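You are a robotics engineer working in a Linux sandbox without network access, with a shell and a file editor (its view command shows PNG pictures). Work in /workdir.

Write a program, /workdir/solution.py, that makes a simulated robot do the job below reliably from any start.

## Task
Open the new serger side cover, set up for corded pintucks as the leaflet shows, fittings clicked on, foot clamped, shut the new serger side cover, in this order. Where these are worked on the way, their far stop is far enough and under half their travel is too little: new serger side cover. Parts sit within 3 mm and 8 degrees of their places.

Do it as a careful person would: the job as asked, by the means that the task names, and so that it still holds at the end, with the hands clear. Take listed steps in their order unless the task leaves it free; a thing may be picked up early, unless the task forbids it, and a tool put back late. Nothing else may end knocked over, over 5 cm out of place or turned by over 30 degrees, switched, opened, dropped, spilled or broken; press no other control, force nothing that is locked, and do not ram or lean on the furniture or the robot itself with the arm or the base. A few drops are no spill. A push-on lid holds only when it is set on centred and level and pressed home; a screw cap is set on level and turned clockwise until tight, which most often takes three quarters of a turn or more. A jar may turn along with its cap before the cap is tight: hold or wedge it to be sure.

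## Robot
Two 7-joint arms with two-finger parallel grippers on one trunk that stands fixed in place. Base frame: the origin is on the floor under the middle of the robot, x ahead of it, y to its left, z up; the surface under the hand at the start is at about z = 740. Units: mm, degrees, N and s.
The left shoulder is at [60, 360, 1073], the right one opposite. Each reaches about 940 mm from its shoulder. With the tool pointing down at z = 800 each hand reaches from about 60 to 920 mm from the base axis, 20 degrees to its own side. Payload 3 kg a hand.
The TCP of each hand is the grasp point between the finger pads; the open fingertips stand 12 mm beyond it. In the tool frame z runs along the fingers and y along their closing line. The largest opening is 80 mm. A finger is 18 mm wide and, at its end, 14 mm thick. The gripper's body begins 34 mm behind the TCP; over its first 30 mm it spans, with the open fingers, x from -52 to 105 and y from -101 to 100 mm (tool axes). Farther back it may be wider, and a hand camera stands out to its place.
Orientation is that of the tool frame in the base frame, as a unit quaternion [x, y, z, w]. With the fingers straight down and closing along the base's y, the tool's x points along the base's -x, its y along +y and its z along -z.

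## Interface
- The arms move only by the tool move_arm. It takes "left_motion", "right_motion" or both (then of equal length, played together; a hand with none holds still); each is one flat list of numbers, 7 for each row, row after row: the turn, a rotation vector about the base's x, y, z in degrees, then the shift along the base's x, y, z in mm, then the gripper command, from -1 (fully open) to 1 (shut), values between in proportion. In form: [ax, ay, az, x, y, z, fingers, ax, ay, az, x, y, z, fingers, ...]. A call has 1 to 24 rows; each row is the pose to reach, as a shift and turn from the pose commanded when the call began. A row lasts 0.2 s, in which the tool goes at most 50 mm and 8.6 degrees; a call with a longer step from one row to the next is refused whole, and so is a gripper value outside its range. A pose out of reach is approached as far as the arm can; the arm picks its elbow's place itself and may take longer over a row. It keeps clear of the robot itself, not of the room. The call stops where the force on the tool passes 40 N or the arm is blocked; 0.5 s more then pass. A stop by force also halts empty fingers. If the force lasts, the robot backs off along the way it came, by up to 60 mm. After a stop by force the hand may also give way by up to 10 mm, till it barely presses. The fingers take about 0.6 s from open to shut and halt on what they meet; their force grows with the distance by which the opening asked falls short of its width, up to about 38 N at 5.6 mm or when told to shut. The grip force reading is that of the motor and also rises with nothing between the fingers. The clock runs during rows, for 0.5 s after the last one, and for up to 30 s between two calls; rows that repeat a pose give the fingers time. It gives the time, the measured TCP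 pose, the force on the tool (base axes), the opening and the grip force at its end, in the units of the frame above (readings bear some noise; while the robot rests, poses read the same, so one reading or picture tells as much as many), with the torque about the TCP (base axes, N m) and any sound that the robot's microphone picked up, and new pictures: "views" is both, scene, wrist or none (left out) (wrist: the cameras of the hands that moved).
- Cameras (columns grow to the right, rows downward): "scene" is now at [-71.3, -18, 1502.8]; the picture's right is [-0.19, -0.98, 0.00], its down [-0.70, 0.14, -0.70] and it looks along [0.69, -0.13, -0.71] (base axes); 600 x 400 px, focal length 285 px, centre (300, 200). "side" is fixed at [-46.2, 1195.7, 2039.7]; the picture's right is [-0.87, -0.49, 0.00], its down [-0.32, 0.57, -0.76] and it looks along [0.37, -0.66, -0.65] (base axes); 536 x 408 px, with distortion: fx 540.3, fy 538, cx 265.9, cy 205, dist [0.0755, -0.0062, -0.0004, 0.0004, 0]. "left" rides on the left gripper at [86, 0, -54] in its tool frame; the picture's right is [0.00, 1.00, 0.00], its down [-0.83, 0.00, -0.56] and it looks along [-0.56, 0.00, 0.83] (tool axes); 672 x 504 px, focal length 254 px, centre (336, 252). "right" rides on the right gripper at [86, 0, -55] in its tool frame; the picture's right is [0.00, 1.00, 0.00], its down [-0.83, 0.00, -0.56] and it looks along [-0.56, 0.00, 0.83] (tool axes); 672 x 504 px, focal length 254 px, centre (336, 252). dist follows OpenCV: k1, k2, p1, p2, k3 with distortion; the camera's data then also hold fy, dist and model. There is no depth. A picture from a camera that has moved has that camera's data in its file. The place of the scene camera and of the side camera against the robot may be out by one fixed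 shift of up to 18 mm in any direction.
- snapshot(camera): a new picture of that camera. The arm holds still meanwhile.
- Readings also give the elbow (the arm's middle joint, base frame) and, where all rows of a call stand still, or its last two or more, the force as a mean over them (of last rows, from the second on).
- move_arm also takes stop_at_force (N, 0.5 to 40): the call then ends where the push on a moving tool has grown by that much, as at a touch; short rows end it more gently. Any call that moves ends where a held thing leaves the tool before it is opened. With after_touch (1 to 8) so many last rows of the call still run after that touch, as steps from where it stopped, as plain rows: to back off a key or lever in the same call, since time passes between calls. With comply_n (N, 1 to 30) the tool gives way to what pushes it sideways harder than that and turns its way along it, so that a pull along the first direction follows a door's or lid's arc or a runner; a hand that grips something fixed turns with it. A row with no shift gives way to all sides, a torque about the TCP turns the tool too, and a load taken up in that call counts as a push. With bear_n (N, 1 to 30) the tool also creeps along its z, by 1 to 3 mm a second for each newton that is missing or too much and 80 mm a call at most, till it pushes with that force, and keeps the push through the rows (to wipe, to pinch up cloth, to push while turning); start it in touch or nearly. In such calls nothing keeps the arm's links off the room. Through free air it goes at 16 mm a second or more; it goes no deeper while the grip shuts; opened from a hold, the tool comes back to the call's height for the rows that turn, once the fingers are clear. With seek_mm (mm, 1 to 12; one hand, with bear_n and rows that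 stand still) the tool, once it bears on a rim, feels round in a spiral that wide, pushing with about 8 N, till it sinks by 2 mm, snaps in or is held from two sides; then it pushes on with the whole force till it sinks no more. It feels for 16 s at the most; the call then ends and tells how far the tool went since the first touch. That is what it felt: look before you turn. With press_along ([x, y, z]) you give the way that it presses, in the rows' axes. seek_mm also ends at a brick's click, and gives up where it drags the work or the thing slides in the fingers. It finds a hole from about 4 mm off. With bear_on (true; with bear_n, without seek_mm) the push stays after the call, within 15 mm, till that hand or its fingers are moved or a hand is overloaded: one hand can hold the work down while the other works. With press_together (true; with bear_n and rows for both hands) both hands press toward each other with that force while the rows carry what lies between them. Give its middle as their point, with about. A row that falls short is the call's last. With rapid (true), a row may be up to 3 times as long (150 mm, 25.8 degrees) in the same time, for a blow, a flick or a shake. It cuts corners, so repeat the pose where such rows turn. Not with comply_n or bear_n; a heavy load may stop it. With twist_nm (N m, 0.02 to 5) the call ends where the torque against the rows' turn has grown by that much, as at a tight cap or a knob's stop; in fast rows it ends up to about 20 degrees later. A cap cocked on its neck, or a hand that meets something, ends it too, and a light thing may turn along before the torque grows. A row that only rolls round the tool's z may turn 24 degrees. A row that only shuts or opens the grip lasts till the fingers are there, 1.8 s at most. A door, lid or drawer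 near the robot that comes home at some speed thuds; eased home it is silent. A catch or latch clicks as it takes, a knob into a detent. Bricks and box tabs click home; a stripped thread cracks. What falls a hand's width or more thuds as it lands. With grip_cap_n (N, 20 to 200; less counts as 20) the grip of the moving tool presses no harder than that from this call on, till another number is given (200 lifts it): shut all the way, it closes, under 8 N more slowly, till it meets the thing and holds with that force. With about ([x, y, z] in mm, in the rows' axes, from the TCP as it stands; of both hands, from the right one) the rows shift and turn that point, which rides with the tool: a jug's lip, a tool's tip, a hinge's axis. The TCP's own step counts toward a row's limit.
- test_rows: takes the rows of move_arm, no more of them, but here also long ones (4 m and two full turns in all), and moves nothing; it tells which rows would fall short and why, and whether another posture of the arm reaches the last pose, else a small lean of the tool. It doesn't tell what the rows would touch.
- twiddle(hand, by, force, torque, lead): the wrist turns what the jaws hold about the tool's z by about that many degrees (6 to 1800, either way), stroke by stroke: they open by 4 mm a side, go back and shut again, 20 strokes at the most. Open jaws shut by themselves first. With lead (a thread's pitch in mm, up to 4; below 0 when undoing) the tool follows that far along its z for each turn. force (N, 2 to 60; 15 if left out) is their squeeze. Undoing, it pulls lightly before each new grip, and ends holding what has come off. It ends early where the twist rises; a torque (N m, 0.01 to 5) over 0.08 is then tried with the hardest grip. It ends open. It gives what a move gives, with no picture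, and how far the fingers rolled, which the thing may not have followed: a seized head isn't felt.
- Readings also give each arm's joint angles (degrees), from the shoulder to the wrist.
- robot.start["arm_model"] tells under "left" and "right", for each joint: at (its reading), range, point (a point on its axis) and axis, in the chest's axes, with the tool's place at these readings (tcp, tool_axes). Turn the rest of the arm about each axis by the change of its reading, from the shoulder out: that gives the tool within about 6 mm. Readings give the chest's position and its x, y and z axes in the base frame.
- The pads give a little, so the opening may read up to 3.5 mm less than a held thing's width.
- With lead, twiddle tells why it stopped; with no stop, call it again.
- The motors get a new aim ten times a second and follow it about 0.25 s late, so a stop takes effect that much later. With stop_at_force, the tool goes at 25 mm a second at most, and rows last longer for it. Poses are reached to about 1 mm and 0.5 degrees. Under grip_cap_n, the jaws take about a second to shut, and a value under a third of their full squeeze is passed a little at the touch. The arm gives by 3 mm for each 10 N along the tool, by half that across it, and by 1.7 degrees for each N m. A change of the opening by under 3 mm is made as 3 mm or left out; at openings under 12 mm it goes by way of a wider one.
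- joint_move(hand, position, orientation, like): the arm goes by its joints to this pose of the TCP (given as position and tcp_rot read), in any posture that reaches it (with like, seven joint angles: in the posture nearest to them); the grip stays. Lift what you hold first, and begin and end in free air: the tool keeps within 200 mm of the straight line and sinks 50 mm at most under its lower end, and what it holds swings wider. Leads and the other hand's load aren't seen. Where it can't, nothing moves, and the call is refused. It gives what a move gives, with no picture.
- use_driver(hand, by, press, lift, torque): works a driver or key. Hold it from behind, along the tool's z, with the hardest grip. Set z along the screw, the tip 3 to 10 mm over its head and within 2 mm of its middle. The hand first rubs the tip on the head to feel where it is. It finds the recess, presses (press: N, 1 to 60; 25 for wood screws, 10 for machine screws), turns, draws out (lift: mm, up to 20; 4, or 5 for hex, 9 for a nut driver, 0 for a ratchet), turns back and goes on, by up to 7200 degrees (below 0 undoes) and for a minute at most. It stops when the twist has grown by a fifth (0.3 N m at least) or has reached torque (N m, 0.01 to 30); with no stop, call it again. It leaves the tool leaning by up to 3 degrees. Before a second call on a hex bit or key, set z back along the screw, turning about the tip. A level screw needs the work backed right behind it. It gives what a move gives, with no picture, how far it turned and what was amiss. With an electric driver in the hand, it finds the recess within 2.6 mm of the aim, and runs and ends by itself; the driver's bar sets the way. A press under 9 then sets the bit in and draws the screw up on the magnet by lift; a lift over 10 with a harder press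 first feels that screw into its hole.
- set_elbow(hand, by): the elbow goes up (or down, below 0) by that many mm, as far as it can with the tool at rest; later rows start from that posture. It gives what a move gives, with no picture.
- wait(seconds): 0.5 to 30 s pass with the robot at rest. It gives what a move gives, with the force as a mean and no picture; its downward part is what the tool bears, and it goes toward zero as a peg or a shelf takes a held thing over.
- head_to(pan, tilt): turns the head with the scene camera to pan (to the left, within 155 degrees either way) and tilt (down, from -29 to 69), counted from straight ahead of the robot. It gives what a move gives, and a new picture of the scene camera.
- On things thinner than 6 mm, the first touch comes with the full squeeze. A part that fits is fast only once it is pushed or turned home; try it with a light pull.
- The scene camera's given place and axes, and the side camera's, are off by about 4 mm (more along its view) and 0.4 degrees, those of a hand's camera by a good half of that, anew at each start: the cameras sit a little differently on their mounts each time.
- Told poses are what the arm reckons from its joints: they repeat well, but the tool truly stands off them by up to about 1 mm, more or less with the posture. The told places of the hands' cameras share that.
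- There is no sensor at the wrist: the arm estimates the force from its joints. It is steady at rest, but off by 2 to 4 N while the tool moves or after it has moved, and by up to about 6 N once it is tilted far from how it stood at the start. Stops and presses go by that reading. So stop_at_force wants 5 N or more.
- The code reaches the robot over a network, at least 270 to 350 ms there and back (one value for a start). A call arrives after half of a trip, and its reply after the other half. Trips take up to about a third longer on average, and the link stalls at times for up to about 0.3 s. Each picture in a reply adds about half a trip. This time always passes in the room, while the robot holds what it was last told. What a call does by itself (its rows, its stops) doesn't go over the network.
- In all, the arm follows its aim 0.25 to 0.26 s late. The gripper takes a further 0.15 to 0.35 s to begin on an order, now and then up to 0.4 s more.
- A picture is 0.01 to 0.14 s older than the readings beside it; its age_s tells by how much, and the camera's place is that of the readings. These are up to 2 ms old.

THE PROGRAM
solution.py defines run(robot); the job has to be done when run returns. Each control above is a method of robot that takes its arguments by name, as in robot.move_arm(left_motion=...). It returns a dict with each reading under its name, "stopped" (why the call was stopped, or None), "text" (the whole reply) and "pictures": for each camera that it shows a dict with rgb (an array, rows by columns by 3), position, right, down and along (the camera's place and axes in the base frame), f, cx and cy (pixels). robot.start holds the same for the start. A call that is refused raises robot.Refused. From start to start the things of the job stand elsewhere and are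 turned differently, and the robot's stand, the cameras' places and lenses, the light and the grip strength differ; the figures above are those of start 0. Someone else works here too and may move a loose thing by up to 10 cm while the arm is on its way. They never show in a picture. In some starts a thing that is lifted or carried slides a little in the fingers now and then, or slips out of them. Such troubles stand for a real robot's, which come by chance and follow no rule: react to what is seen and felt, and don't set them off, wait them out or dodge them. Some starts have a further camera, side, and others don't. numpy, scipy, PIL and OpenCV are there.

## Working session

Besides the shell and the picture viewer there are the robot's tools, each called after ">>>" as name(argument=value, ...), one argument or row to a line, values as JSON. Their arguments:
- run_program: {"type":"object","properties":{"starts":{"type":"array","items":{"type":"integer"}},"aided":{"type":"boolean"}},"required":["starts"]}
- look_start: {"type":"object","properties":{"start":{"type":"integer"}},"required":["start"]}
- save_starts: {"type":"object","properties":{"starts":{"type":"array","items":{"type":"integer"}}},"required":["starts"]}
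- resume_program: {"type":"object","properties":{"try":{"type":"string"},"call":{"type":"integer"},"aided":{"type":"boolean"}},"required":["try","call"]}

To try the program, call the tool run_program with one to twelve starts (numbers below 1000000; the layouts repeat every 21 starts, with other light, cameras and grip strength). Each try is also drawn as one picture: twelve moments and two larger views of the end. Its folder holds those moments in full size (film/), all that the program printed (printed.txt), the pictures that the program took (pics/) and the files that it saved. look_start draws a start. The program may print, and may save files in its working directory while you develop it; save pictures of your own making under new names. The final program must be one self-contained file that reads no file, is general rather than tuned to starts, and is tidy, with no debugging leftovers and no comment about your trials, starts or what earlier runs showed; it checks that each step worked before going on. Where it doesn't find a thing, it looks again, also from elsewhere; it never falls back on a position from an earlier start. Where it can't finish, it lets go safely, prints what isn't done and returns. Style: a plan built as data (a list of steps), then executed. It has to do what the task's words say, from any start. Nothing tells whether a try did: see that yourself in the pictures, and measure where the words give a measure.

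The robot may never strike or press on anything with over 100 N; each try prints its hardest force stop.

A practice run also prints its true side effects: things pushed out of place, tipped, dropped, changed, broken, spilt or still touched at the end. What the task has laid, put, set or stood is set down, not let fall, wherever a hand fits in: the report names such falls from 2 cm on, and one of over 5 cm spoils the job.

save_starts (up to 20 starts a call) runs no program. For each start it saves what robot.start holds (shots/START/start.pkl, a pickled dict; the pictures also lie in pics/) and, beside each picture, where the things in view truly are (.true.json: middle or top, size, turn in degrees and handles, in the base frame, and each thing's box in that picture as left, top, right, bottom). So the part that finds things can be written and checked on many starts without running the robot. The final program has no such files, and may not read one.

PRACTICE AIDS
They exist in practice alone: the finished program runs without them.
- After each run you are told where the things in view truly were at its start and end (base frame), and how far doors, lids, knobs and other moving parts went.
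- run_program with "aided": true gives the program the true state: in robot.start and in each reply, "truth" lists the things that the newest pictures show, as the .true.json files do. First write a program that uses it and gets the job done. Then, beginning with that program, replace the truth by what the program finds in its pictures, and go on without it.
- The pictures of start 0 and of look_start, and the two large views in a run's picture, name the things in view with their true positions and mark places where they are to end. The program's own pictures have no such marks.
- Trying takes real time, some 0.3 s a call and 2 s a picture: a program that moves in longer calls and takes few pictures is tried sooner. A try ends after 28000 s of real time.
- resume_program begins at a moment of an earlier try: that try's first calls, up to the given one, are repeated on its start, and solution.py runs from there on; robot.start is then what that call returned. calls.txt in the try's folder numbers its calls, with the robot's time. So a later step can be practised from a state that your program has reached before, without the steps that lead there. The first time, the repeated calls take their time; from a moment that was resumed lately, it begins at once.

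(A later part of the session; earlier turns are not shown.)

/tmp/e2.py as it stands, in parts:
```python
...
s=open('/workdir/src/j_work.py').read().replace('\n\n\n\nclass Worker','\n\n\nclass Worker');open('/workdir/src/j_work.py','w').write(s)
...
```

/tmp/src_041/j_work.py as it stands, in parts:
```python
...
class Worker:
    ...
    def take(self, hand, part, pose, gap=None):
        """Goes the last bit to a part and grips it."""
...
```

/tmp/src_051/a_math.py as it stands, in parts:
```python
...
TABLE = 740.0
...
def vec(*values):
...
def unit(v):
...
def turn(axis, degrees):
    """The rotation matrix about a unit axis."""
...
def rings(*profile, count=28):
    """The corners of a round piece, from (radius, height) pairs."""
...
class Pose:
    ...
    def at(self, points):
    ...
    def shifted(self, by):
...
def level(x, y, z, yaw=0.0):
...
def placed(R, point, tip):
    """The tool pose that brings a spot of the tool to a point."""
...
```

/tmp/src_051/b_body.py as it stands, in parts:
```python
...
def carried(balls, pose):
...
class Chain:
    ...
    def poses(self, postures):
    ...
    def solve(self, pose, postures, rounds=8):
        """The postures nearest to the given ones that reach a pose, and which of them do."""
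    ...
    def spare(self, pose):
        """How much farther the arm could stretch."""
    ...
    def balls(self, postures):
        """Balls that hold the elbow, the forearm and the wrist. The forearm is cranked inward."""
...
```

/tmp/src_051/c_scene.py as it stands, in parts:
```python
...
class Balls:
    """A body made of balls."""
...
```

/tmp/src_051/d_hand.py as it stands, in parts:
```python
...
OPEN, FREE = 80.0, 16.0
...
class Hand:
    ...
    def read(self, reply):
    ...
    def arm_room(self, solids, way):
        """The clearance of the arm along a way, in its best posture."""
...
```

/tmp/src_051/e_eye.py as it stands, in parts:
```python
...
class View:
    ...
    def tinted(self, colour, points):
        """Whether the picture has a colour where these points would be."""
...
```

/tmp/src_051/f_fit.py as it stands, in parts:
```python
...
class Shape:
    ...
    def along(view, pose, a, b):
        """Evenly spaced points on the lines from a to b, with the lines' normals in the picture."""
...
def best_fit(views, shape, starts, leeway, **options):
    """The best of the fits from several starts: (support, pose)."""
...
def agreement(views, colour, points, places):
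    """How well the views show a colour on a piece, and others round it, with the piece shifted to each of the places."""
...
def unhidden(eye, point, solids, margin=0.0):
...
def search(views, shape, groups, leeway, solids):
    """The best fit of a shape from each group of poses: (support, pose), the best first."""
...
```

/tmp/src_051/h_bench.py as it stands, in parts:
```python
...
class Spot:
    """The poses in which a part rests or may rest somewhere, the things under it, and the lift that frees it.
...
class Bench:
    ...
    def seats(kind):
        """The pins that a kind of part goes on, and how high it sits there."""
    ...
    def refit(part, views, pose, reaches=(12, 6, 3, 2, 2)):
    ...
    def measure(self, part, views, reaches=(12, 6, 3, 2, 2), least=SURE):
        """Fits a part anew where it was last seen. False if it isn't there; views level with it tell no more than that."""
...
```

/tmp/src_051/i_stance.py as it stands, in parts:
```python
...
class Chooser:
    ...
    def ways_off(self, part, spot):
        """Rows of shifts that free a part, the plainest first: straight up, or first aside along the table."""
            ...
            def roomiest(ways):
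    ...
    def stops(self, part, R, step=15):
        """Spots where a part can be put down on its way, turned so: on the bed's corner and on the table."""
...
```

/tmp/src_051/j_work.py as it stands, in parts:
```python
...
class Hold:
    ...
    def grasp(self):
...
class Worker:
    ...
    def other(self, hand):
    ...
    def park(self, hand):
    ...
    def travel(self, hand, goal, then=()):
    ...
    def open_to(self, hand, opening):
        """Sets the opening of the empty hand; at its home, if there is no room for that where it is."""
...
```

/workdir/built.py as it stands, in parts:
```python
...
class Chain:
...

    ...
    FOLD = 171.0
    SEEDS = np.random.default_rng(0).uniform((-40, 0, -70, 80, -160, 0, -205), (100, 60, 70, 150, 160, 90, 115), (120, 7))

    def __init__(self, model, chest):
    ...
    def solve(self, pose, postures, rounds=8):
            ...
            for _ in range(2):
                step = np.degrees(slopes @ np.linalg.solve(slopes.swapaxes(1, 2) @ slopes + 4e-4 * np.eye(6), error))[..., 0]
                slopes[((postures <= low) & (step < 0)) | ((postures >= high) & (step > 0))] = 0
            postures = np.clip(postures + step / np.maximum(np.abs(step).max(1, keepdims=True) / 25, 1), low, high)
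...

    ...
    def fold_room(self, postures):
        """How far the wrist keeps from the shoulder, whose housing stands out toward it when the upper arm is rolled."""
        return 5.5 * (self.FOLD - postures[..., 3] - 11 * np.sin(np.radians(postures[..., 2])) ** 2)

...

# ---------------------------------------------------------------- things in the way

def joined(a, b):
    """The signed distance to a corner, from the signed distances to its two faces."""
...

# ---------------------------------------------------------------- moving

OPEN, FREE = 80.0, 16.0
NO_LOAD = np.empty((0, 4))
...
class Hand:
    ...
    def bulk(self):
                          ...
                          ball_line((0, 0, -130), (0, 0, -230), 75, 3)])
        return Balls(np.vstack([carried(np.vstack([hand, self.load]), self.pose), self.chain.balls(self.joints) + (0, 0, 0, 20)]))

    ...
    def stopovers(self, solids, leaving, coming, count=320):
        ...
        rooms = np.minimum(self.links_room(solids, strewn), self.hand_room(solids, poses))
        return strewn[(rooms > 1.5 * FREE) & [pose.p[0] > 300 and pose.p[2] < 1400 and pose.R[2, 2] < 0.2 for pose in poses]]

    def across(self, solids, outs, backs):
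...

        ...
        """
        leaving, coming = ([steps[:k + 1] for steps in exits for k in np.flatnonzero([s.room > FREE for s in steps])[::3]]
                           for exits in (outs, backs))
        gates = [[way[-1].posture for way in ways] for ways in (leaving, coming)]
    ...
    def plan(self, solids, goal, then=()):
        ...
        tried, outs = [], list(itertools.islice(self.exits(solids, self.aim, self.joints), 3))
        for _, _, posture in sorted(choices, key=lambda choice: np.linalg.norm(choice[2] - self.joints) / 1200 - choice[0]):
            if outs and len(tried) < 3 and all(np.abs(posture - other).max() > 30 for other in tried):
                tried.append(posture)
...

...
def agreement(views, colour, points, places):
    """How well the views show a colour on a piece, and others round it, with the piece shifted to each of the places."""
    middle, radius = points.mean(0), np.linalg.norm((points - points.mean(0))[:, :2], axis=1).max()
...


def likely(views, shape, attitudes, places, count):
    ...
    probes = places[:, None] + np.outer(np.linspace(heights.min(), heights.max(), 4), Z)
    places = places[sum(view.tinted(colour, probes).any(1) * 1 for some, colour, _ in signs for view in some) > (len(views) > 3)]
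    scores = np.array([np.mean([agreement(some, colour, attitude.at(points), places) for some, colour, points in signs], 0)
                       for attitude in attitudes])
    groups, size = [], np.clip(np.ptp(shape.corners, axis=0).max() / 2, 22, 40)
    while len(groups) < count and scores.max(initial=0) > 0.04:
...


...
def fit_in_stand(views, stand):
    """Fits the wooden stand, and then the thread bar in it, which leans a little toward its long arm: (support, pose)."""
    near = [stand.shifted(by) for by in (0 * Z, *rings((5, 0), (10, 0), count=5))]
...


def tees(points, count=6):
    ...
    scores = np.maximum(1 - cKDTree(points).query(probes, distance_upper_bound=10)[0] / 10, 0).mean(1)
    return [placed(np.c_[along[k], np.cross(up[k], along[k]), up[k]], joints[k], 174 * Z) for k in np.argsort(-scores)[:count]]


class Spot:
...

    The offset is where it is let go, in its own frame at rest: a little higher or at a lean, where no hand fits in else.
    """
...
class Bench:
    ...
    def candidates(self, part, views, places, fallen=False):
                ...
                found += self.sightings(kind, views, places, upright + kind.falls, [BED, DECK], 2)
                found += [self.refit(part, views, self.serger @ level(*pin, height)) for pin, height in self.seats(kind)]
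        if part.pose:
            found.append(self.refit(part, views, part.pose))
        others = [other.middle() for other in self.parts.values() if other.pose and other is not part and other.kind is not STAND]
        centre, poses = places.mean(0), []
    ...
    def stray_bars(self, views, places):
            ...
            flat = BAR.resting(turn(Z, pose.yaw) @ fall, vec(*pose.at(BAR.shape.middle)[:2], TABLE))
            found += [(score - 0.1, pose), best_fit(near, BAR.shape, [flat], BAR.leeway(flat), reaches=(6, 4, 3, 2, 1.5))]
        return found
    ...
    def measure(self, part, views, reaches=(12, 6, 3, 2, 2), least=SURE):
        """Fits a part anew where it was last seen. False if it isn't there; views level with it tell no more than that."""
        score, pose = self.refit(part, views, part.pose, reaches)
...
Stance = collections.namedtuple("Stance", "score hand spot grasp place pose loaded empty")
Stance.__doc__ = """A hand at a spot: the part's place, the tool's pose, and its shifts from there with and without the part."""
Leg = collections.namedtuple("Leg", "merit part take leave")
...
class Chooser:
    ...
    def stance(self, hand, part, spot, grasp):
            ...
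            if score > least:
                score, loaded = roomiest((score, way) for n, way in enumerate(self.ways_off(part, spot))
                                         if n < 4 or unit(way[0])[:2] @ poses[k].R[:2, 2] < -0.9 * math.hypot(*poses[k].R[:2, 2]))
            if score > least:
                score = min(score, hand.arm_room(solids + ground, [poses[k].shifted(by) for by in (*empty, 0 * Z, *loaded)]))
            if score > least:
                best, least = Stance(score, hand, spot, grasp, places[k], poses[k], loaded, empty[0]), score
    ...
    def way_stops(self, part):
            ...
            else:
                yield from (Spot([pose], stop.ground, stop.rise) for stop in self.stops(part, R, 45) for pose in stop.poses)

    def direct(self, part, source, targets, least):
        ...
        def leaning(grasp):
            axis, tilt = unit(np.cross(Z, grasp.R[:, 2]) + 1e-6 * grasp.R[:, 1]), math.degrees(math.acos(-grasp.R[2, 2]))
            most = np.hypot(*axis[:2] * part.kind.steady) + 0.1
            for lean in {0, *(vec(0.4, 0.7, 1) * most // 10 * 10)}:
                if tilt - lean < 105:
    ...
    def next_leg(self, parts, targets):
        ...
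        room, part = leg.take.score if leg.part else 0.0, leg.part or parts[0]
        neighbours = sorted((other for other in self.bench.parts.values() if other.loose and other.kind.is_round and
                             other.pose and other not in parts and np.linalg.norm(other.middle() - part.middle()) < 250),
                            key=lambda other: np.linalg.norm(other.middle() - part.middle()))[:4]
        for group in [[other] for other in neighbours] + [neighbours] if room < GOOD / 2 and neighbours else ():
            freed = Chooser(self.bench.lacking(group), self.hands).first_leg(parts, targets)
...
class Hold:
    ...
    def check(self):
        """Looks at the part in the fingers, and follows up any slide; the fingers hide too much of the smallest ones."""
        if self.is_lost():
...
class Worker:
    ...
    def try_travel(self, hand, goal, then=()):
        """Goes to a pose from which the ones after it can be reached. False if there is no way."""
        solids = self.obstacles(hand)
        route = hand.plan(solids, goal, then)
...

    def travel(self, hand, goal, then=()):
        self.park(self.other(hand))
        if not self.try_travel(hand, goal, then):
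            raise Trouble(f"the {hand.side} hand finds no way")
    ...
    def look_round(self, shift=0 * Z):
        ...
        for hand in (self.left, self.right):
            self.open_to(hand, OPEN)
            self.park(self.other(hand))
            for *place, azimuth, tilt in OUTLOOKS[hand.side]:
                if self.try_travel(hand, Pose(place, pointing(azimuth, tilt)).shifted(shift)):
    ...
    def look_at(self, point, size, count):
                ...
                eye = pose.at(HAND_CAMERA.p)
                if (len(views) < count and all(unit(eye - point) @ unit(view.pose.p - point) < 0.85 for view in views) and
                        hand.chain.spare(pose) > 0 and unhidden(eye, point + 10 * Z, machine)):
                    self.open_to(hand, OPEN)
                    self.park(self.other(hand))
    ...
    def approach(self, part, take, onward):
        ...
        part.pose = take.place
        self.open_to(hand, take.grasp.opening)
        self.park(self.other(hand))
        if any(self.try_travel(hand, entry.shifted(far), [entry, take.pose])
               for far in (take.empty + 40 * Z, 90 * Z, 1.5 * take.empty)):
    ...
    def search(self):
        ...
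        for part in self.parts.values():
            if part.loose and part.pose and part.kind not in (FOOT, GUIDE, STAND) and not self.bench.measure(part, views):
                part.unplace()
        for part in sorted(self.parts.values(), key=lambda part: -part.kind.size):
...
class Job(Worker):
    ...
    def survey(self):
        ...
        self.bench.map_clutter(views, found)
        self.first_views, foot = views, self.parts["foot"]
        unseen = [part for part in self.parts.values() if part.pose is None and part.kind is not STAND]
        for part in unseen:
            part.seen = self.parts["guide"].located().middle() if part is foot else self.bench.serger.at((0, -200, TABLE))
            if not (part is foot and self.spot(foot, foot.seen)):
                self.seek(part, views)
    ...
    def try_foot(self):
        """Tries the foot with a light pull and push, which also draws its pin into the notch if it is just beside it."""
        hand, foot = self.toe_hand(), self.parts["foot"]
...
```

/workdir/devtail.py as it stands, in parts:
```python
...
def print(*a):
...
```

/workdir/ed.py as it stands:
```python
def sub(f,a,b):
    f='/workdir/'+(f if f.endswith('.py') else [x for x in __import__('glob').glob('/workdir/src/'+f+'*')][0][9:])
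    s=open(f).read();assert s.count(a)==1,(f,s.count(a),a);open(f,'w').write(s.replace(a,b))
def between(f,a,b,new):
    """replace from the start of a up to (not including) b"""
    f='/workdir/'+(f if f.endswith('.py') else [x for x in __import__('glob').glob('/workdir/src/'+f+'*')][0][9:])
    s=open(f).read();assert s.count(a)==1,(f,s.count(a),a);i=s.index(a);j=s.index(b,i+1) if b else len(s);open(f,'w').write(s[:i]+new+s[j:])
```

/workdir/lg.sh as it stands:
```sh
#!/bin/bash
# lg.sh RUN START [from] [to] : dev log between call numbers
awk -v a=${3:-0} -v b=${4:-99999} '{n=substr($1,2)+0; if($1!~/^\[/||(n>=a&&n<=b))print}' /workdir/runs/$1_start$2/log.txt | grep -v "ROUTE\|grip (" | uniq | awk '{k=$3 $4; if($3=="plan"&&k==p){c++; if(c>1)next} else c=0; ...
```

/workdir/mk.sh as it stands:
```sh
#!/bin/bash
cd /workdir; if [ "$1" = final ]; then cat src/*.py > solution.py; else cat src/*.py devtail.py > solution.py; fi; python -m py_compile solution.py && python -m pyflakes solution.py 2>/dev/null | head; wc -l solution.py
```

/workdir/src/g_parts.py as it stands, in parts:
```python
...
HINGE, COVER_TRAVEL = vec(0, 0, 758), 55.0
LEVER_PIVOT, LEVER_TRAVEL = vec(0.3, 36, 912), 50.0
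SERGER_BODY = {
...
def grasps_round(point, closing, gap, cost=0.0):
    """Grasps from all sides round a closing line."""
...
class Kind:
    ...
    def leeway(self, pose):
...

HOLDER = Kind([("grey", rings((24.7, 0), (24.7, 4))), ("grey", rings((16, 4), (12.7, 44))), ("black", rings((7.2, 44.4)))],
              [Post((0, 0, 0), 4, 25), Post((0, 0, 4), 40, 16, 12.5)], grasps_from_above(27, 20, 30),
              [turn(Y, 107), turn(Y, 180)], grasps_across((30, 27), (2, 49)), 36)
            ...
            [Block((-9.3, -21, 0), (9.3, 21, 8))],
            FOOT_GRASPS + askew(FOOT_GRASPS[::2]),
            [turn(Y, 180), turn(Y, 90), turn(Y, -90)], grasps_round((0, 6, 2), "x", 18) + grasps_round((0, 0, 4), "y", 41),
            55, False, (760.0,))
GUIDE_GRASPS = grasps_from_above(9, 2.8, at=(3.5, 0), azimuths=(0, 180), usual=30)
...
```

```bash
cd /workdir; N=32 W=200 ./lg.sh 051 51 535 563; echo; N=22 W=200 ./lg.sh 051 54 340 364; echo;  N=14 W=200 ./lg.sh 051 51 370 386; grep -h "slipped" -B7 runs/051_start44/log.txt | cut -c1-200 | head -12
```

```text
[535 t1124]   JOINTS right 7 [127.0, -58.0, -88.0, 94.0, -150.0, 2.0, 1.0] -> [118.0, -63.0, -79.0, 108.0, -146.0, 9.0, -5.0] model [118.0, -59.0, -80.0, 107.0, -151.0, 7.0, 4.0]
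[541 t1136]   look left [30.5, -200.3, 1399.5] az -10 tilt 30 gap 79.5
[545 t1144]   look left [-97.9, -290.0, 1274.3] az -145 tilt -60 gap 79.5
[545 t1144]   measure spot bar True [96.3, -279.5, 1109.0] yaw 89.9 lean 0 by [-0.3, -0.4, -0.6] [0.9, 0.86]
[545 t1144] ##### done: turn the bar's long arm to the left
[546 t1145]   plan right [93.9, -279.1, 1325.6] az 200 tilt -50 None 0.0s [-2.0, -37.0, -8.0, 127.0, -5.0, 90.0, -9.0]
[546 t1145]   plan right [94.1, -280.3, 1325.6] az 220 tilt -50 None 0.0s [-2.0, -37.0, -8.0, 127.0, -5.0, 90.0, -9.0]
[551 t1154]   look left [31.3, -200.4, 1399.0] az -10 tilt 30 gap 79.5
[555 t1162]   look left [-97.5, -290.3, 1273.4] az -145 tilt -60 gap 79.5
[555 t1162]   measure spot bar True [96.3, -279.4, 1108.8] yaw 90.0 lean 1 by [-0.0, 0.2, -0.2] [0.91, 0.87]
[555 t1162] ##### trouble: click the bar home: the thread bar hasn't snapped in
[555 t1162]   plan right [94.9, -279.1, 1325.4] az 200 tilt -50 None 0.0s [-2.0, -37.0, -8.0, 127.0, -5.0, 90.0, -9.0]
[555 t1162]   plan right [95.1, -280.3, 1325.4] az 220 tilt -50 None 0.0s [-2.0, -37.0, -8.0, 127.0, -5.0, 90.0, -9.0]
[559 t1169]   look left [32.1, -200.3, 1398.7] az -10 tilt 30 gap 79.5
[563 t1176]   look left [-96.8, -289.9, 1273.3] az -145 tilt -60 gap 79.5
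[563 t1176]   measure spot bar True [96.4, -279.4, 1109.1] yaw 90.0 lean 0 by [0.1, 0.0, 0.3] [0.92, 0.9]
[563 t1176] ##### trouble: click the bar home: the thread bar hasn't snapped in
[563 t1176]   plan right [94.4, -279.1, 1325.7] az 200 tilt -50 None 0.0s [-2.0, -37.0, -8.0, 127.0, -5.0, 90.0, -9.0]
[563 t1176]   plan right [94.6, -280.2, 1325.7] az 220 tilt -50 None 0.0s [-2.0, -37.0, -8.0, 127.0, -5.0, 90.0, -9.0]

[340 t727]   look right [146.7, -336.7, 1107.5] az 80 tilt 20 gap 40.3
[343 t735]   call move_arm right [147.7, -335.2, 1040.4] F [1.8, 0.8, -1.8] gap 40.3 [] stopped in row 18 (right hand): the forc 
[343 t735]   touch short 2.9 [147.7, -335.2, 1040.4]
[343 t735]   set_down height -0.1
[346 t740]   look right [147.8, -335.1, 1095.4] az 80 tilt 19 gap 51.3
[346 t740]   measure follow_up blue cone True [147.7, -334.5, 953.0] yaw 60.0 lean 0 by [-0.1, 0.5, 0.0] [0.95]
[346 t740] ##### done: put the blue cone on the right pin
[346 t740]   move reel right tilt -60 -60 az 215 -70 room 12 6 [0.0, 0.0, 160.0] pin 3 [54.7, -339.8, 949.0] yaw -90.0 lean 0 offset 0.0 [0.0, 0.0, 0.0] 12s
[353 t766]   look right [-98.3, -259.1, 924.4] az 215 tilt -60 gap 51.3
[356 t770]   look right [-98.5, -259.3, 828.7] az 215 tilt -60 gap 51.3
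[356 t770]   measure approach reel True [-96.3, -258.8, 740.0] yaw -165.0 lean 0 by [-0.1, -0.0, 0.0] [0.96]
[356 t770]   measure approach reel True [-96.3, -258.9, 740.0] yaw -165.0 lean 0 by [-0.0, -0.1, 0.0] [1.0, 0.96]
[358 t775]   touch short 0.4 [-99.0, -259.5, 774.2]
[359 t777]   HOLD reel 40.1
[361 t784]   REFUSED what was gripped has slipped out of the fingers [470.0, -254.0, 1024.0] [9.0, -27.0, 5.0, 162.0, 122.0, 24.0, 46.0] [472.0, -255.0, 1039.0] [10.0, -29.0, 5.0, 161.0, 120.0, 23.0, 
[361 t784] ##### trouble: put the cord reel on the front pin: what was gripped has slipped out of the fingers
[363 t788]   call joint_move right [-123.7, -296.8, 1078.5] F [2.2, 0.1, -4.1] gap 0.0 ['heard: thud, thud']  

[370 t772]   look right [147.7, -335.3, 1094.6] az 85 tilt 10 gap 51.4
[370 t772]   measure follow_up blue cone True [147.5, -335.0, 953.0] yaw 65.0 lean 0 by [-0.2, -0.1, 0.0] [0.98]
[370 t772] ##### done: put the blue cone on the right pin
[370 t772]   move reel right tilt -60 -60 az 170 -70 room 12 6 [0.0, 0.0, 160.0] pin 3 [54.7, -339.8, 949.0] yaw -90.0 lean 0 offset 0.0 [0.0, 0.0, 0.0] 12s
[376 t795]   look right [-123.8, -320.2, 923.7] az 170 tilt -60 gap 51.4
[379 t800]   look right [-123.6, -320.0, 828.9] az 170 tilt -60 gap 51.4
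[379 t800]   measure approach reel True [-122.4, -320.6, 740.0] yaw 150.0 lean 0 by [-1.4, 0.2, 0.0] [1.0]
[379 t800]   measure approach reel True [-122.3, -320.7, 740.0] yaw 150.0 lean 0 by [0.1, -0.0, 0.0] [0.99, 1.0]
[382 t806]   touch short 1.0 [-124.4, -318.3, 773.8]
[383 t807]   HOLD reel 40.3
[384 t809]   REFUSED what was gripped has slipped out of the fingers [510.0, -172.0, 863.0] [31.0, 12.0, -0.0, 147.0, -127.0, 45.0, -20.0] 0.0 0.0
[384 t809] ##### trouble: put the cord reel on the front pin: what was gripped has slipped out of the fingers
[251 t582]   look right [-113.2, -491.5, 923.4] az 125 tilt -10 gap 38.6
[253 t585]   look right [-113.8, -491.2, 828.4] az 125 tilt -10 gap 38.6
[253 t585]   measure approach holder 2 True [-113.3, -492.1, 740.0] yaw 104.8 lean 0 by [0.4, -0.3, 0.0] [1.0]
[253 t585]   measure approach holder 2 True [-113.3, -492.0, 740.0] yaw 104.8 lean 0 by [-0.1, 0.0, 0.0] [1.0, 0.99]
[256 t592]   touch short 0.4 [-113.7, -491.8, 773.4]
[257 t593]   grip (0,) 28.1
[257 t593]   HOLD holder 2 28.1
[258 t597]   REFUSED what was gripped has slipped out of the fingers [630.0, -379.0, 924.0] [26.0, 15.0, -27.0, 127.0, -3.0, 34.0, -122.0] 0.0 0.0
[258 t597] ##### trouble: put a cone holder on the left pin: what was gripped has slipped out of the fingers
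```

```bash
cd /workdir && python - <<'EOF'
import glob,re,collections
holds=collections.Counter();secs=collections.Counter();rows=[]
for d in sorted(glob.glob('runs/0[45]*_start*')):
    if d[5:8] in('042','046','048','049','050'): continue
    try: L=open(d+'/log.txt').read().splitlines()
    except: continue
    cur=None;slid=0;n=0;ev=[]
    for l in L:
        m=re.match(r'\[(\d+) t(\d+)\]\s+(.*)',l)
        if not m: continue
        t=int(m.group(2));x=m.group(3)
        if x.startswith('HOLD'):
            cur=(' '.join(x.split()[1:-1]),t);k=cur[0].split()[-1] if 'cone' in cur[0] else cur[0].split()[0];holds[k]+=1;n+=1
        elif x.startswith('set_down') and cur: secs[k]+=t-cur[1];cur=None
        elif 'SLID' in x and cur and k!='bar':
            v=eval(x[x.index('['):x.index(']')+1])
            if sum(a*a for a in v)>9: ev.append(f'slid {k}#{n}')
        elif 'slipped' in x and cur and ('REFUSED' in x or 'trouble' in x):
            z=re.search(r'\[[\d.-]+, [\d.-]+, ([\d.]+)\]',x)
            ev.append(f"OUT {k}#{n} +{t-cur[1]}s z{z and z.group(1)}");cur=None
    if ev: print(d[5:],n,ev)
print({k:(holds[k],round(secs[k]/holds[k])) for k in holds})
EOF
```

```text
044_start10 12 ['slid holder#6']
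044_start14 14 ['slid holder#5', 'OUT cone#8 +7s z1168.0']
044_start16 8 ['OUT cone#8 +6s z1118.0']
045_start24 12 ['slid holder#5']
045_start26 13 ['slid holder#4', 'slid holder#5', 'OUT cone#9 +2s z894.0']
045_start38 13 ['OUT holder#4 +3s z914.0', 'slid reel#11']
047_start42 13 ['slid holder#4', 'OUT cone#8 +2s z886.0']
047_start44 16 ['OUT cap#13 +4s z916.0']
047_start49 6 ['OUT guide#2 +8s z1029.0', 'OUT guide#6 +7s z914.0']
047_start50 12 ['slid cap#11']
047_start53 14 ['slid holder#5', 'OUT cone#8 +7s z1165.0']
047_start60 12 ['slid holder#6']
051_start44 15 ['OUT holder#6 +4s z924.0', 'slid holder#7']
051_start51 13 ['slid holder#4', 'OUT reel#10 +2s z863.0']
051_start54 10 ['OUT reel#10 +7s z1024.0']
{'foot': (36, 21), 'guide': (68, 14), 'holder': (94, 22), 'cone': (93, 19), 'reel': (29, 20), 'cap': (29, 16), 'bar': (27, 22)}
```

```bash
cd /workdir && python - <<'EOF'
from ed import *
sub('j_','''        """Goes to a pose from which the ones after it can be reached. False if there is no way."""
        solids''','''        """Goes to a pose from which the ones after it can be reached, the other hand at home. False if there is no way."""
        if goal is not hand.home:
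            self.park(self.other(hand))
        solids''')
sub('j_','''    def travel(self, hand, goal, then=()):
        self.park(self.other(hand))
''','''    def travel(self, hand, goal, then=()):
''')
sub('j_','''            self.open_to(hand, OPEN)
            self.park(self.other(hand))
            for *place''','''            self.open_to(hand, OPEN)
            for *place''')
sub('j_','''                    self.open_to(hand, OPEN)
                    self.park(self.other(hand))
''','''                    self.open_to(hand, OPEN)
''')
sub('j_','''        self.open_to(hand, take.grasp.opening)
        self.park(self.other(hand))
''','''        self.open_to(hand, take.grasp.opening)
''')
EOF
cat > t_lint.py <<'EOF'
import ast,glob,re,collections
src=''.join(open(f).read() for f in sorted(glob.glob('/workdir/src/*.py')))
t=ast.parse(src);used=collections.Counter();defs=[]
for n in ast.walk(t):
    if isinstance(n,ast.Name) and isinstance(n.ctx,ast.Load): used[n.id]+=1
    elif isinstance(n,ast.Attribute) and isinstance(n.ctx,ast.Load): used[n.attr]+=1
    elif isinstance(n,(ast.FunctionDef,ast.ClassDef)): defs.append(n.name)
    elif isinstance(n,ast.Name): defs.append(n.id)
    elif isinstance(n,ast.Attribute): defs.append(n.attr)
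    elif isinstance(n,ast.alias): defs.append(n.asname or n.name)
print('unused',sorted({d for d in defs if not used[d] and not d.startswith('_')}))
for f in ast.walk(t):
    if isinstance(f,ast.FunctionDef):
        loads={n.id for n in ast.walk(f) if isinstance(n,ast.Name) and isinstance(n.ctx,ast.Load)}
        st={n.id for n in ast.walk(f) if isinstance(n,ast.Name) and isinstance(n.ctx,ast.Store)}|{a.arg for a in f.args.args}
        u=st-loads-{'_','self'}
        if u: print('local',f.name,u)
for f in sorted(glob.glob('/workdir/src/*.py')):
    for i,l in enumerate(open(f),1):
        if len(l)>121: print(f[13:15],i,len(l)-1,l.strip()[:60])
EOF
python t_lint.py
```

```text
unused ['LEVER_TRAVEL']
b_ 60 122 SEEDS = np.random.default_rng(0).uniform((-40, 0, -70, 80, -
b_ 100 125 step = np.degrees(slopes @ np.linalg.solve(slopes.swapaxes(1
b_ 126 121 """How far the wrist keeps from the shoulder, whose housing 
d_ 52 130 return Balls(np.vstack([carried(np.vstack([hand, self.load])
d_ 187 125 return strewn[(rooms > 1.5 * FREE) & [pose.p[0] > 300 and po
d_ 195 122 leaving, coming = ([steps[:k + 1] for steps in exits for k i
d_ 236 124 for _, _, posture in sorted(choices, key=lambda choice: np.l
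f_ 143 121 """How well the views show a colour on a piece, and others r
f_ 165 129 places = places[sum(view.tinted(colour, probes).any(1) * 1 f
f_ 166 123 scores = np.array([np.mean([agreement(some, colour, attitude
g_ 147 123 HOLDER = Kind([("grey", rings((24.7, 0), (24.7, 4))), ("grey
g_ 161 123 [turn(Y, 180), turn(Y, 90), turn(Y, -90)], grasps_round((0, 
h_ 31 122 """Fits the wooden stand, and then the thread bar in it, whi
h_ 52 127 return [placed(np.c_[along[k], np.cross(up[k], along[k]), up
h_ 58 121 The offset is where it is let go, in its own frame at rest: 
h_ 167 121 found += [self.refit(part, views, self.serger @ level(*pin, 
h_ 170 130 others = [other.middle() for other in self.parts.values() if
h_ 207 122 found += [(score - 0.1, pose), best_fit(near, BAR.shape, [fl
h_ 248 123 """Fits a part anew where it was last seen. False if it isn'
i_ 8 128 Stance.__doc__ = """A hand at a spot: the part's place, the 
i_ 81 130 if n < 4 or unit(way[0])[:2] @ poses[k].R[:2, 2] < -0.9 * ma
i_ 83 125 score = min(score, hand.arm_room(solids + ground, [poses[k].
i_ 129 124 yield from (Spot([pose], stop.ground, stop.rise) for stop in
i_ 138 121 axis, tilt = unit(np.cross(Z, grasp.R[:, 2]) + 1e-6 * grasp.
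i_ 166 121 other.pose and other not in parts and np.linalg.norm(other.m
j_ 45 121 """Looks at the part in the fingers, and follows up any slid
j_ 99 123 """Goes to a pose from which the ones after it can be reache
j_ 140 122 if (len(views) < count and all(unit(eye - point) @ unit(view
j_ 329 122 if part.loose and part.pose and part.kind not in (FOOT, GUID
k_ 22 122 part.seen = self.parts["guide"].located().middle() if part i
k_ 131 121 """Tries the foot with a light pull and push, which also dra
```

```bash
cd /workdir && cat > e_tmp.py <<'EOF'
from ed import *
sub('g_','LEVER_PIVOT, LEVER_TRAVEL = vec(0.3, 36, 912), 50.0','LEVER_PIVOT = vec(0.3, 36, 912)')
sub('b_','''    SEEDS = np.random.default_rng(0).uniform((-40, 0, -70, 80, -160, 0, -205), (100, 60, 70, 150, 160, 90, 115), (120, 7))''',
'''    SEEDS = np.random.default_rng(0).uniform((-40, 0, -70, 80, -160, 0, -205), (100, 60, 70, 150, 160, 90, 115),
                                             (120, 7))''')
sub('b_','''                step = np.degrees(slopes @ np.linalg.solve(slopes.swapaxes(1, 2) @ slopes + 4e-4 * np.eye(6), error))[..., 0]
''','''                damped = slopes.swapaxes(1, 2) @ slopes + 4e-4 * np.eye(6)
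                step = np.degrees(slopes @ np.linalg.solve(damped, error))[..., 0]
''')
sub('b_','''whose housing stands out toward it when the upper arm is rolled."""''','''whose housing juts toward it when the upper arm is rolled."""''')
sub('d_','''        return Balls(np.vstack([carried(np.vstack([hand, self.load]), self.pose), self.chain.balls(self.joints) + (0, 0, 0, 20)]))''',
'''        links = self.chain.balls(self.joints) + (0, 0, 0, 20)
        return Balls(np.vstack([carried(np.vstack([hand, self.load]), self.pose), links]))''')
sub('d_','''        return strewn[(rooms > 1.5 * FREE) & [pose.p[0] > 300 and pose.p[2] < 1400 and pose.R[2, 2] < 0.2 for pose in poses]]''',
'''        modest = [pose.p[0] > 300 and pose.p[2] < 1400 and pose.R[2, 2] < 0.2 for pose in poses]
        return strewn[(rooms > 1.5 * FREE) & modest]''')
sub('d_','''        leaving, coming = ([steps[:k + 1] for steps in exits for k in np.flatnonzero([s.room > FREE for s in steps])[::3]]
                           for exits in (outs, backs))''','''        leaving, coming = ([steps[:k + 1] for steps in exits
                            for k in np.flatnonzero([step.room > FREE for step in steps])[::3]]
                           for exits in (outs, backs))''')
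sub('d_','''        for _, _, posture in sorted(choices, key=lambda choice: np.linalg.norm(choice[2] - self.joints) / 1200 - choice[0]):
''','''        choices.sort(key=lambda choice: np.linalg.norm(choice[2] - self.joints) / 1200 - choice[0])
        for _, _, posture in choices:
''')
sub('f_','''"""How well the views show a colour on a piece, and others round it, with the piece shifted to each of the places."""''',
'''"""How well the views show a colour on a piece, and others round it, with the piece at each of the places."""''')
sub('f_','''    places = places[sum(view.tinted(colour, probes).any(1) * 1 for some, colour, _ in signs for view in some) > (len(views) > 3)]
    scores = np.array([np.mean([agreement(some, colour, attitude.at(points), places) for some, colour, points in signs], 0)
                       for attitude in attitudes])
''','''    hints = sum(view.tinted(colour, probes).any(1) * 1 for some, colour, _ in signs for view in some)
    places = places[hints > (len(views) > 3)]
    scores = np.mean([[agreement(some, colour, attitude.at(points), places) for attitude in attitudes]
                      for some, colour, points in signs], 0)
''')
sub('g_','''HOLDER = Kind([("grey", rings((24.7, 0), (24.7, 4))), ("grey", rings((16, 4), (12.7, 44))), ("black", rings((7.2, 44.4)))],''',
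'''HOLDER = Kind([("grey", rings((24.7, 0), (24.7, 4))), ("grey", rings((16, 4), (12.7, 44))),
               ("black", rings((7.2, 44.4)))],''')
sub('g_','''            [turn(Y, 180), turn(Y, 90), turn(Y, -90)], grasps_round((0, 6, 2), "x", 18) + grasps_round((0, 0, 4), "y", 41),
            55, False, (760.0,))''','''            [turn(Y, 180), turn(Y, 90), turn(Y, -90)],
            grasps_round((0, 6, 2), "x", 18) + grasps_round((0, 0, 4), "y", 41), 55, False, (760.0,))''')
sub('h_','''"""Fits the wooden stand, and then the thread bar in it, which leans a little toward its long arm: (support, pose)."""''',
'''"""Fits the wooden stand, then the thread bar in it, which leans a little toward its long arm: (support, pose)."""''')
sub('h_','''    return [placed(np.c_[along[k], np.cross(up[k], along[k]), up[k]], joints[k], 174 * Z) for k in np.argsort(-scores)[:count]]''',
'''    return [placed(np.c_[along[k], np.cross(up[k], along[k]), up[k]], joints[k], 174 * Z)
            for k in np.argsort(-scores)[:count]]''')
sub('h_','''in its own frame at rest: a little higher or at a lean, where no hand fits in else.''','''in its own frame at rest: higher or at a lean, where no hand fits in else.''')
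sub('h_','''                found += [self.refit(part, views, self.serger @ level(*pin, height)) for pin, height in self.seats(kind)]''',
'''                found += [self.refit(part, views, self.serger @ level(*pin, z)) for pin, z in self.seats(kind)]''')
sub('h_','''        others = [other.middle() for other in self.parts.values() if other.pose and other is not part and other.kind is not STAND]''',
'''        others = [other.middle() for other in self.parts.values()
                  if other.pose and other is not part and other.kind is not STAND]''')
sub('h_','''            found += [(score - 0.1, pose), best_fit(near, BAR.shape, [flat], BAR.leeway(flat), reaches=(6, 4, 3, 2, 1.5))]''',
'''            found.append((score - 0.1, pose))
            found.append(best_fit(near, BAR.shape, [flat], BAR.leeway(flat), reaches=(6, 4, 3, 2, 1.5)))''')
sub('h_','''False if it isn't there; views level with it tell no more than that."""''','''False if it isn't there; views level with it tell only that."""''')
sub('i_','''"""A hand at a spot: the part's place, the tool's pose, and its shifts from there with and without the part."""''',
'''"A hand at a spot: the part's place, the tool's pose, and its ways off with and without the part."''')
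sub('i_','''                score, loaded = roomiest((score, way) for n, way in enumerate(self.ways_off(part, spot))
                                         if n < 4 or unit(way[0])[:2] @ poses[k].R[:2, 2] < -0.9 * math.hypot(*poses[k].R[:2, 2]))
''','''                ahead = poses[k].R[:, 2] * (1, 1, 0)
                score, loaded = roomiest((score, way) for n, way in enumerate(self.ways_off(part, spot))
                                         if n < 4 or unit(way[0]) @ ahead < -0.9 * np.linalg.norm(ahead))
''')
sub('i_','''                score = min(score, hand.arm_room(solids + ground, [poses[k].shifted(by) for by in (*empty, 0 * Z, *loaded)]))
''','''                way = [poses[k].shifted(by) for by in (*empty, 0 * Z, *loaded)]
                score = min(score, hand.arm_room(solids + ground, way))
''')
sub('i_','''                yield from (Spot([pose], stop.ground, stop.rise) for stop in self.stops(part, R, 45) for pose in stop.poses)''',
'''                for stop in self.stops(part, R, 45):
                    yield from (Spot([pose], stop.ground, stop.rise) for pose in stop.poses)''')
sub('i_','''            axis, tilt = unit(np.cross(Z, grasp.R[:, 2]) + 1e-6 * grasp.R[:, 1]), math.degrees(math.acos(-grasp.R[2, 2]))
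            most = np.hypot(*axis[:2] * part.kind.steady) + 0.1
''','''            axis = unit(np.cross(Z, grasp.R[:, 2]) + 1e-6 * grasp.R[:, 1])
            tilt, most = math.degrees(math.acos(-grasp.R[2, 2])), np.hypot(*axis[:2] * part.kind.steady) + 0.1
''')
between('i_','        neighbours = sorted((other for','        for group in [[other]','''        near = {other: np.linalg.norm(other.middle() - part.middle()) for other in self.bench.parts.values()
                if other.loose and other.kind.is_round and other.pose and other not in parts}
        neighbours = [other for other in sorted(near, key=near.get)[:4] if near[other] < 250]
''')
sub('j_','''"""Looks at the part in the fingers, and follows up any slide; the fingers hide too much of the smallest ones."""''',
'''"""Looks at the part in the fingers, and follows up any slide; they hide too much of the smallest parts."""''')
sub('j_','''"""Goes to a pose from which the ones after it can be reached, the other hand at home. False if there is no way."""''',
'''"""Parks the other hand, and goes to a pose from which those after it can be reached. False if it can't."""''')
sub('j_','''                if (len(views) < count and all(unit(eye - point) @ unit(view.pose.p - point) < 0.85 for view in views) and
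                        hand.chain.spare(pose) > 0 and unhidden(eye, point + 10 * Z, machine)):
''','''                apart = all(unit(eye - point) @ unit(view.pose.p - point) < 0.85 for view in views)
                if len(views) < count and apart and hand.chain.spare(pose) > 0 and unhidden(eye, point + 10 * Z, machine):
'''.replace('                if len(views) < count and apart and hand.chain.spare(pose) > 0 and unhidden(eye, point + 10 * Z, machine):\n',
'''                wanted = len(views) < count and apart
                if wanted and hand.chain.spare(pose) > 0 and unhidden(eye, point + 10 * Z, machine):
''').replace('''                apart = all(unit(eye - point) @ unit(view.pose.p - point) < 0.85 for view in views)
                wanted = len(views) < count and apart
''','''                wanted = len(views) < count and all(unit(eye - point) @ unit(view.pose.p - point) < 0.85
                                                    for view in views)
'''))
sub('j_','''            if part.loose and part.pose and part.kind not in (FOOT, GUIDE, STAND) and not self.bench.measure(part, views):
                part.unplace()''','''            large = part.kind not in (FOOT, GUIDE, STAND)
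            if part.loose and part.pose and large and not self.bench.measure(part, views):
                part.unplace()''')
sub('k_','''            part.seen = self.parts["guide"].located().middle() if part is foot else self.bench.serger.at((0, -200, TABLE))
''','''            part.seen = guide.located().middle() if part is foot else self.bench.serger.at((0, -200, TABLE))
''')
sub('k_','''        self.first_views, foot = views, self.parts["foot"]
''','''        self.first_views, foot, guide = views, self.parts["foot"], self.parts["guide"]
''')
sub('k_','''"""Tries the foot with a light pull and push, which also draws its pin into the notch if it is just beside it."""''',
'''"""Tries the foot with a light pull and push, which also draws its pin into the notch from just beside it."""''')
sub('c_','''
# ---------------------------------------------------------------- things in the way''','''

# ---------------------------------------------------------------- things in the way''')
sub('d_','''
# ---------------------------------------------------------------- moving''','''

# ---------------------------------------------------------------- moving''')
EOF
python e_tmp.py; python t_lint.py; ./mk.sh; cat src/f_mount.py; export OMP_NUM_THREADS=1; python t_choose.py 4; python t_lie.py 13
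```

```text
unused []
f_ 143 121 """How well the views show a colour on a piece, and others r
f_ 165 129 places = places[sum(view.tinted(colour, probes).any(1) * 1 f
f_ 166 123 scores = np.array([np.mean([agreement(some, colour, attitude
g_ 147 123 HOLDER = Kind([("grey", rings((24.7, 0), (24.7, 4))), ("grey
g_ 161 123 [turn(Y, 180), turn(Y, 90), turn(Y, -90)], grasps_round((0, 
h_ 31 122 """Fits the wooden stand, and then the thread bar in it, whi
h_ 52 127 return [placed(np.c_[along[k], np.cross(up[k], along[k]), up
h_ 58 121 The offset is where it is let go, in its own frame at rest: 
h_ 167 121 found += [self.refit(part, views, self.serger @ level(*pin, 
h_ 170 130 others = [other.middle() for other in self.parts.values() if
h_ 207 122 found += [(score - 0.1, pose), best_fit(near, BAR.shape, [fl
h_ 248 123 """Fits a part anew where it was last seen. False if it isn'
i_ 8 128 Stance.__doc__ = """A hand at a spot: the part's place, the 
i_ 81 130 if n < 4 or unit(way[0])[:2] @ poses[k].R[:2, 2] < -0.9 * ma
i_ 83 125 score = min(score, hand.arm_room(solids + ground, [poses[k].
i_ 129 124 yield from (Spot([pose], stop.ground, stop.rise) for stop in
i_ 138 121 axis, tilt = unit(np.cross(Z, grasp.R[:, 2]) + 1e-6 * grasp.
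i_ 166 121 other.pose and other not in parts and np.linalg.norm(other.m
j_ 45 121 """Looks at the part in the fingers, and follows up any slid
j_ 99 123 """Goes to a pose from which the ones after it can be reache
j_ 140 122 if (len(views) < count and all(unit(eye - point) @ unit(view
j_ 329 122 if part.loose and part.pose and part.kind not in (FOOT, GUID
k_ 22 122 part.seen = self.parts["guide"].located().middle() if part i
k_ 131 121 """Tries the foot with a light pull and push, which also dra
2544 solution.py


# ---------------------------------------------------------------- how the cameras sit on the hands

PAD_EDGES = np.array([[(9, 1, 8.8), (9, 8, 8.8)], [(9, 9.35, 7), (9, 9.35, -4)],
                      [(7, 9.35, -5.15), (-7, 9.35, -5.15)], [(-9, 1, -5.85), (-9, 8, -5.85)]])


def matches(views):
    """Pixels that show the same spots, for each pair of views that share enough of them."""
    sift, matcher = cv2.SIFT_create(1500, contrastThreshold=0.015, enable_precise_upscale=True), cv2.BFMatcher()
    features, found = [], []
    for view in views:
        spots, codes = sift.detectAndCompute(cv2.cvtColor(view.raw, cv2.COLOR_RGB2GRAY), np.uint8(view.clear))
        if len(spots) > 8:
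            features.append((view, np.array([spot.pt for spot in spots]), codes))
    for (a, spots_a, codes_a), (b, spots_b, codes_b) in itertools.combinations(features, 2):
        pairs = np.array([(best.queryIdx, best.trainIdx) for best, second in matcher.knnMatch(codes_a, codes_b, k=2)
                          if best.distance < 0.75 * second.distance], int).reshape(-1, 2)
        here, there = spots_a[pairs[:, 0]], spots_b[pairs[:, 1]]
        near = np.abs(passing(a, here, b, there)) < 4
        if near.sum() >= 6 and np.linalg.norm(a.pose.p - b.pose.p) > 25:
            found.append((a, here[near], b, there[near]))
    return found


def passing(a, here, b, there):
    """By how many pixels the rays of two views miss each other."""
    base, rays_a, rays_b = b.pose.p - a.pose.p, a.rays(here), b.rays(there)
    spread = np.sum(np.cross(base, rays_a) ** 2 + np.cross(base, rays_b) ** 2, 1)
    return a.focal * np.cross(rays_a, rays_b) @ base / np.sqrt(spread + 1e-9)


def shift_by_fingers(hand, views):
    """Where the camera sits, going by the edges of the open fingers' pads in its views."""
    own = [view for view in views if view.hand is hand]
    still = copy.copy(own[0])
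    still.raw, still.clear = np.uint8(np.median([view.raw for view in own], axis=0)), np.ones_like(still.clear)
    still.pose = HAND_CAMERA @ hand.correction
    pad = PAD_EDGES + (0, still.gap / 2, 0)
    seen, shares = fit([still], Shape(edges=np.vstack([pad, pad * (1, -1, 1)])), ORIGIN, (5, 5, 5, 0, 0, 0),
                       reaches=(8, 4, 2, 2))
    return hand.correction.p - seen.p @ HAND_CAMERA.R if support(shares) > 0.6 else None


def calibrate(hands, views):
    """Finds how each camera sits on its hand. Returns the matches that it went by."""
    found, shifts = matches(views), [None] * len(hands)

    def misses(x):
        for hand, shift, six in zip(hands, shifts, x.reshape(-1, 6)):
            hand.correction = Pose(six[:3] if shift is None else shift, from_vector(six[3:] / 10))
        for view in views:
            view.pose = view.told @ view.hand.correction
        return np.concatenate([x * 0.1] + [passing(*match) for match in found])
    x = np.zeros(6 * len(hands))
    for _ in range(2):
        x = least_squares(misses, x, loss="cauchy", f_scale=0.3).x
        misses(x)
        shifts = [shift_by_fingers(hand, views) for hand in hands]
    misses(x)
    return found
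4 foo:L30(9,5) gui:L30(12,11) hol:R10 hol:R10 hol:ASIDER0@t+R30(12s,12) yel:R0 ora:R0 blu:R0 ree:R-60(12,6) cap:R10(12,11) bar:R-90>90a40 15s
13 | foot | 2 | [1.2, -0.7, 0.3] lean 90 sup 0.83 | [1.2, -0.7, 0.3] lean 90 sup 0.85
13 | orange cone | 2 | [2.7, 2.6, 0.6] lean 97 sup 0.96 | [2.8, 2.3, 0.1] lean 95 sup 0.91Traceback (most recent call last):
  File "/workdir/e_tmp.py", line 25, in <module>
    sub('f_','''"""How well the views show a colour on a piece, and others round it, with the piece shifted to each of the places."""''',
    ~~~^^^^^^^^^^^^^^^^^^^^^^^^^^^^^^^^^^^^^^^^^^^^^^^^^^^^^^^^^^^^^^^^^^^^^^^^^^^^^^^^^^^^^^^^^^^^^^^^^^^^^^^^^^^^^^^^^^^^^^^^^^^^^^^^^^
    '''"""How well the views show a colour on a piece, and others round it, with the piece at each of the places."""''')
    ^^^^^^^^^^^^^^^^^^^^^^^^^^^^^^^^^^^^^^^^^^^^^^^^^^^^^^^^^^^^^^^^^^^^^^^^^^^^^^^^^^^^^^^^^^^^^^^^^^^^^^^^^^^^^^^^^^^^
  File "/workdir/ed.py", line 3, in sub
    s=open(f).read();assert s.count(a)==1,(f,s.count(a),a);open(f,'w').write(s.replace(a,b))
                            ^^^^^^^^^^^^^
AssertionError: ('/workdir/src/f_mount.py', 0, '"""How well the views show a colour on a piece, and others round it, with the piece shifted to each of the places."""')
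```

```bash
cd /workdir && python - <<'EOF'
s=open('e_tmp.py').read()
i=s.index("sub('f_','''\"\"\"How well")
s="from ed import *\n"+s[i:].replace("sub('f_',","sub('f_fit',")
open('e_tmp.py','w').write(s)
EOF
python e_tmp.py; python t_lint.py; ./mk.sh; export OMP_NUM_THREADS=1; python t_choose.py 4; python t_lie.py 13; python t_sim.py 'range(6)' | cut -c1-200
```

```text
unused []
2556 solution.py
4 foo:L30(9,5) gui:L30(12,11) hol:R10 hol:R10 hol:ASIDER0@t+R30(12s,12) yel:R0 ora:R0 blu:R0 ree:R-60(12,6) cap:R10(12,11) bar:R-90>90a40 15s
13 | foot | 2 | [1.2, -0.7, 0.3] lean 90 sup 0.83 | [1.2, -0.7, 0.3] lean 90 sup 0.85
13 | orange cone | 2 | [2.7, 2.6, 0.6] lean 97 sup 0.96 | [2.8, 2.3, 0.1] lean 95 sup 0.91
ok   0 s17 blue cone [17, -428, 801] L0 R-40(12s,11) 3s
FAIL 1 s9 yellow cone [264, -281, 761] L96 {no hand can bring the yellow cone } 1s
ok   2 s17 holder 1 [-46, -384, 762] L0 R30(12,4) 11s
ok   3 s17 foot [-18, 35, 743] L0 L30(5s,6) 3s
FAIL 4 s15 bar [317, -493, 745] L89 {no hand can bring the bar to its p} 0s
ok   5 s14 reel [-135, -334, 761] L90 R22>90@b R60(12,6) 13s
```

```bash
cd /workdir && ./mk.sh; rm -rf /tmp/src_052; cp -r src /tmp/src_052
```

```text
2556 solution.py
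```

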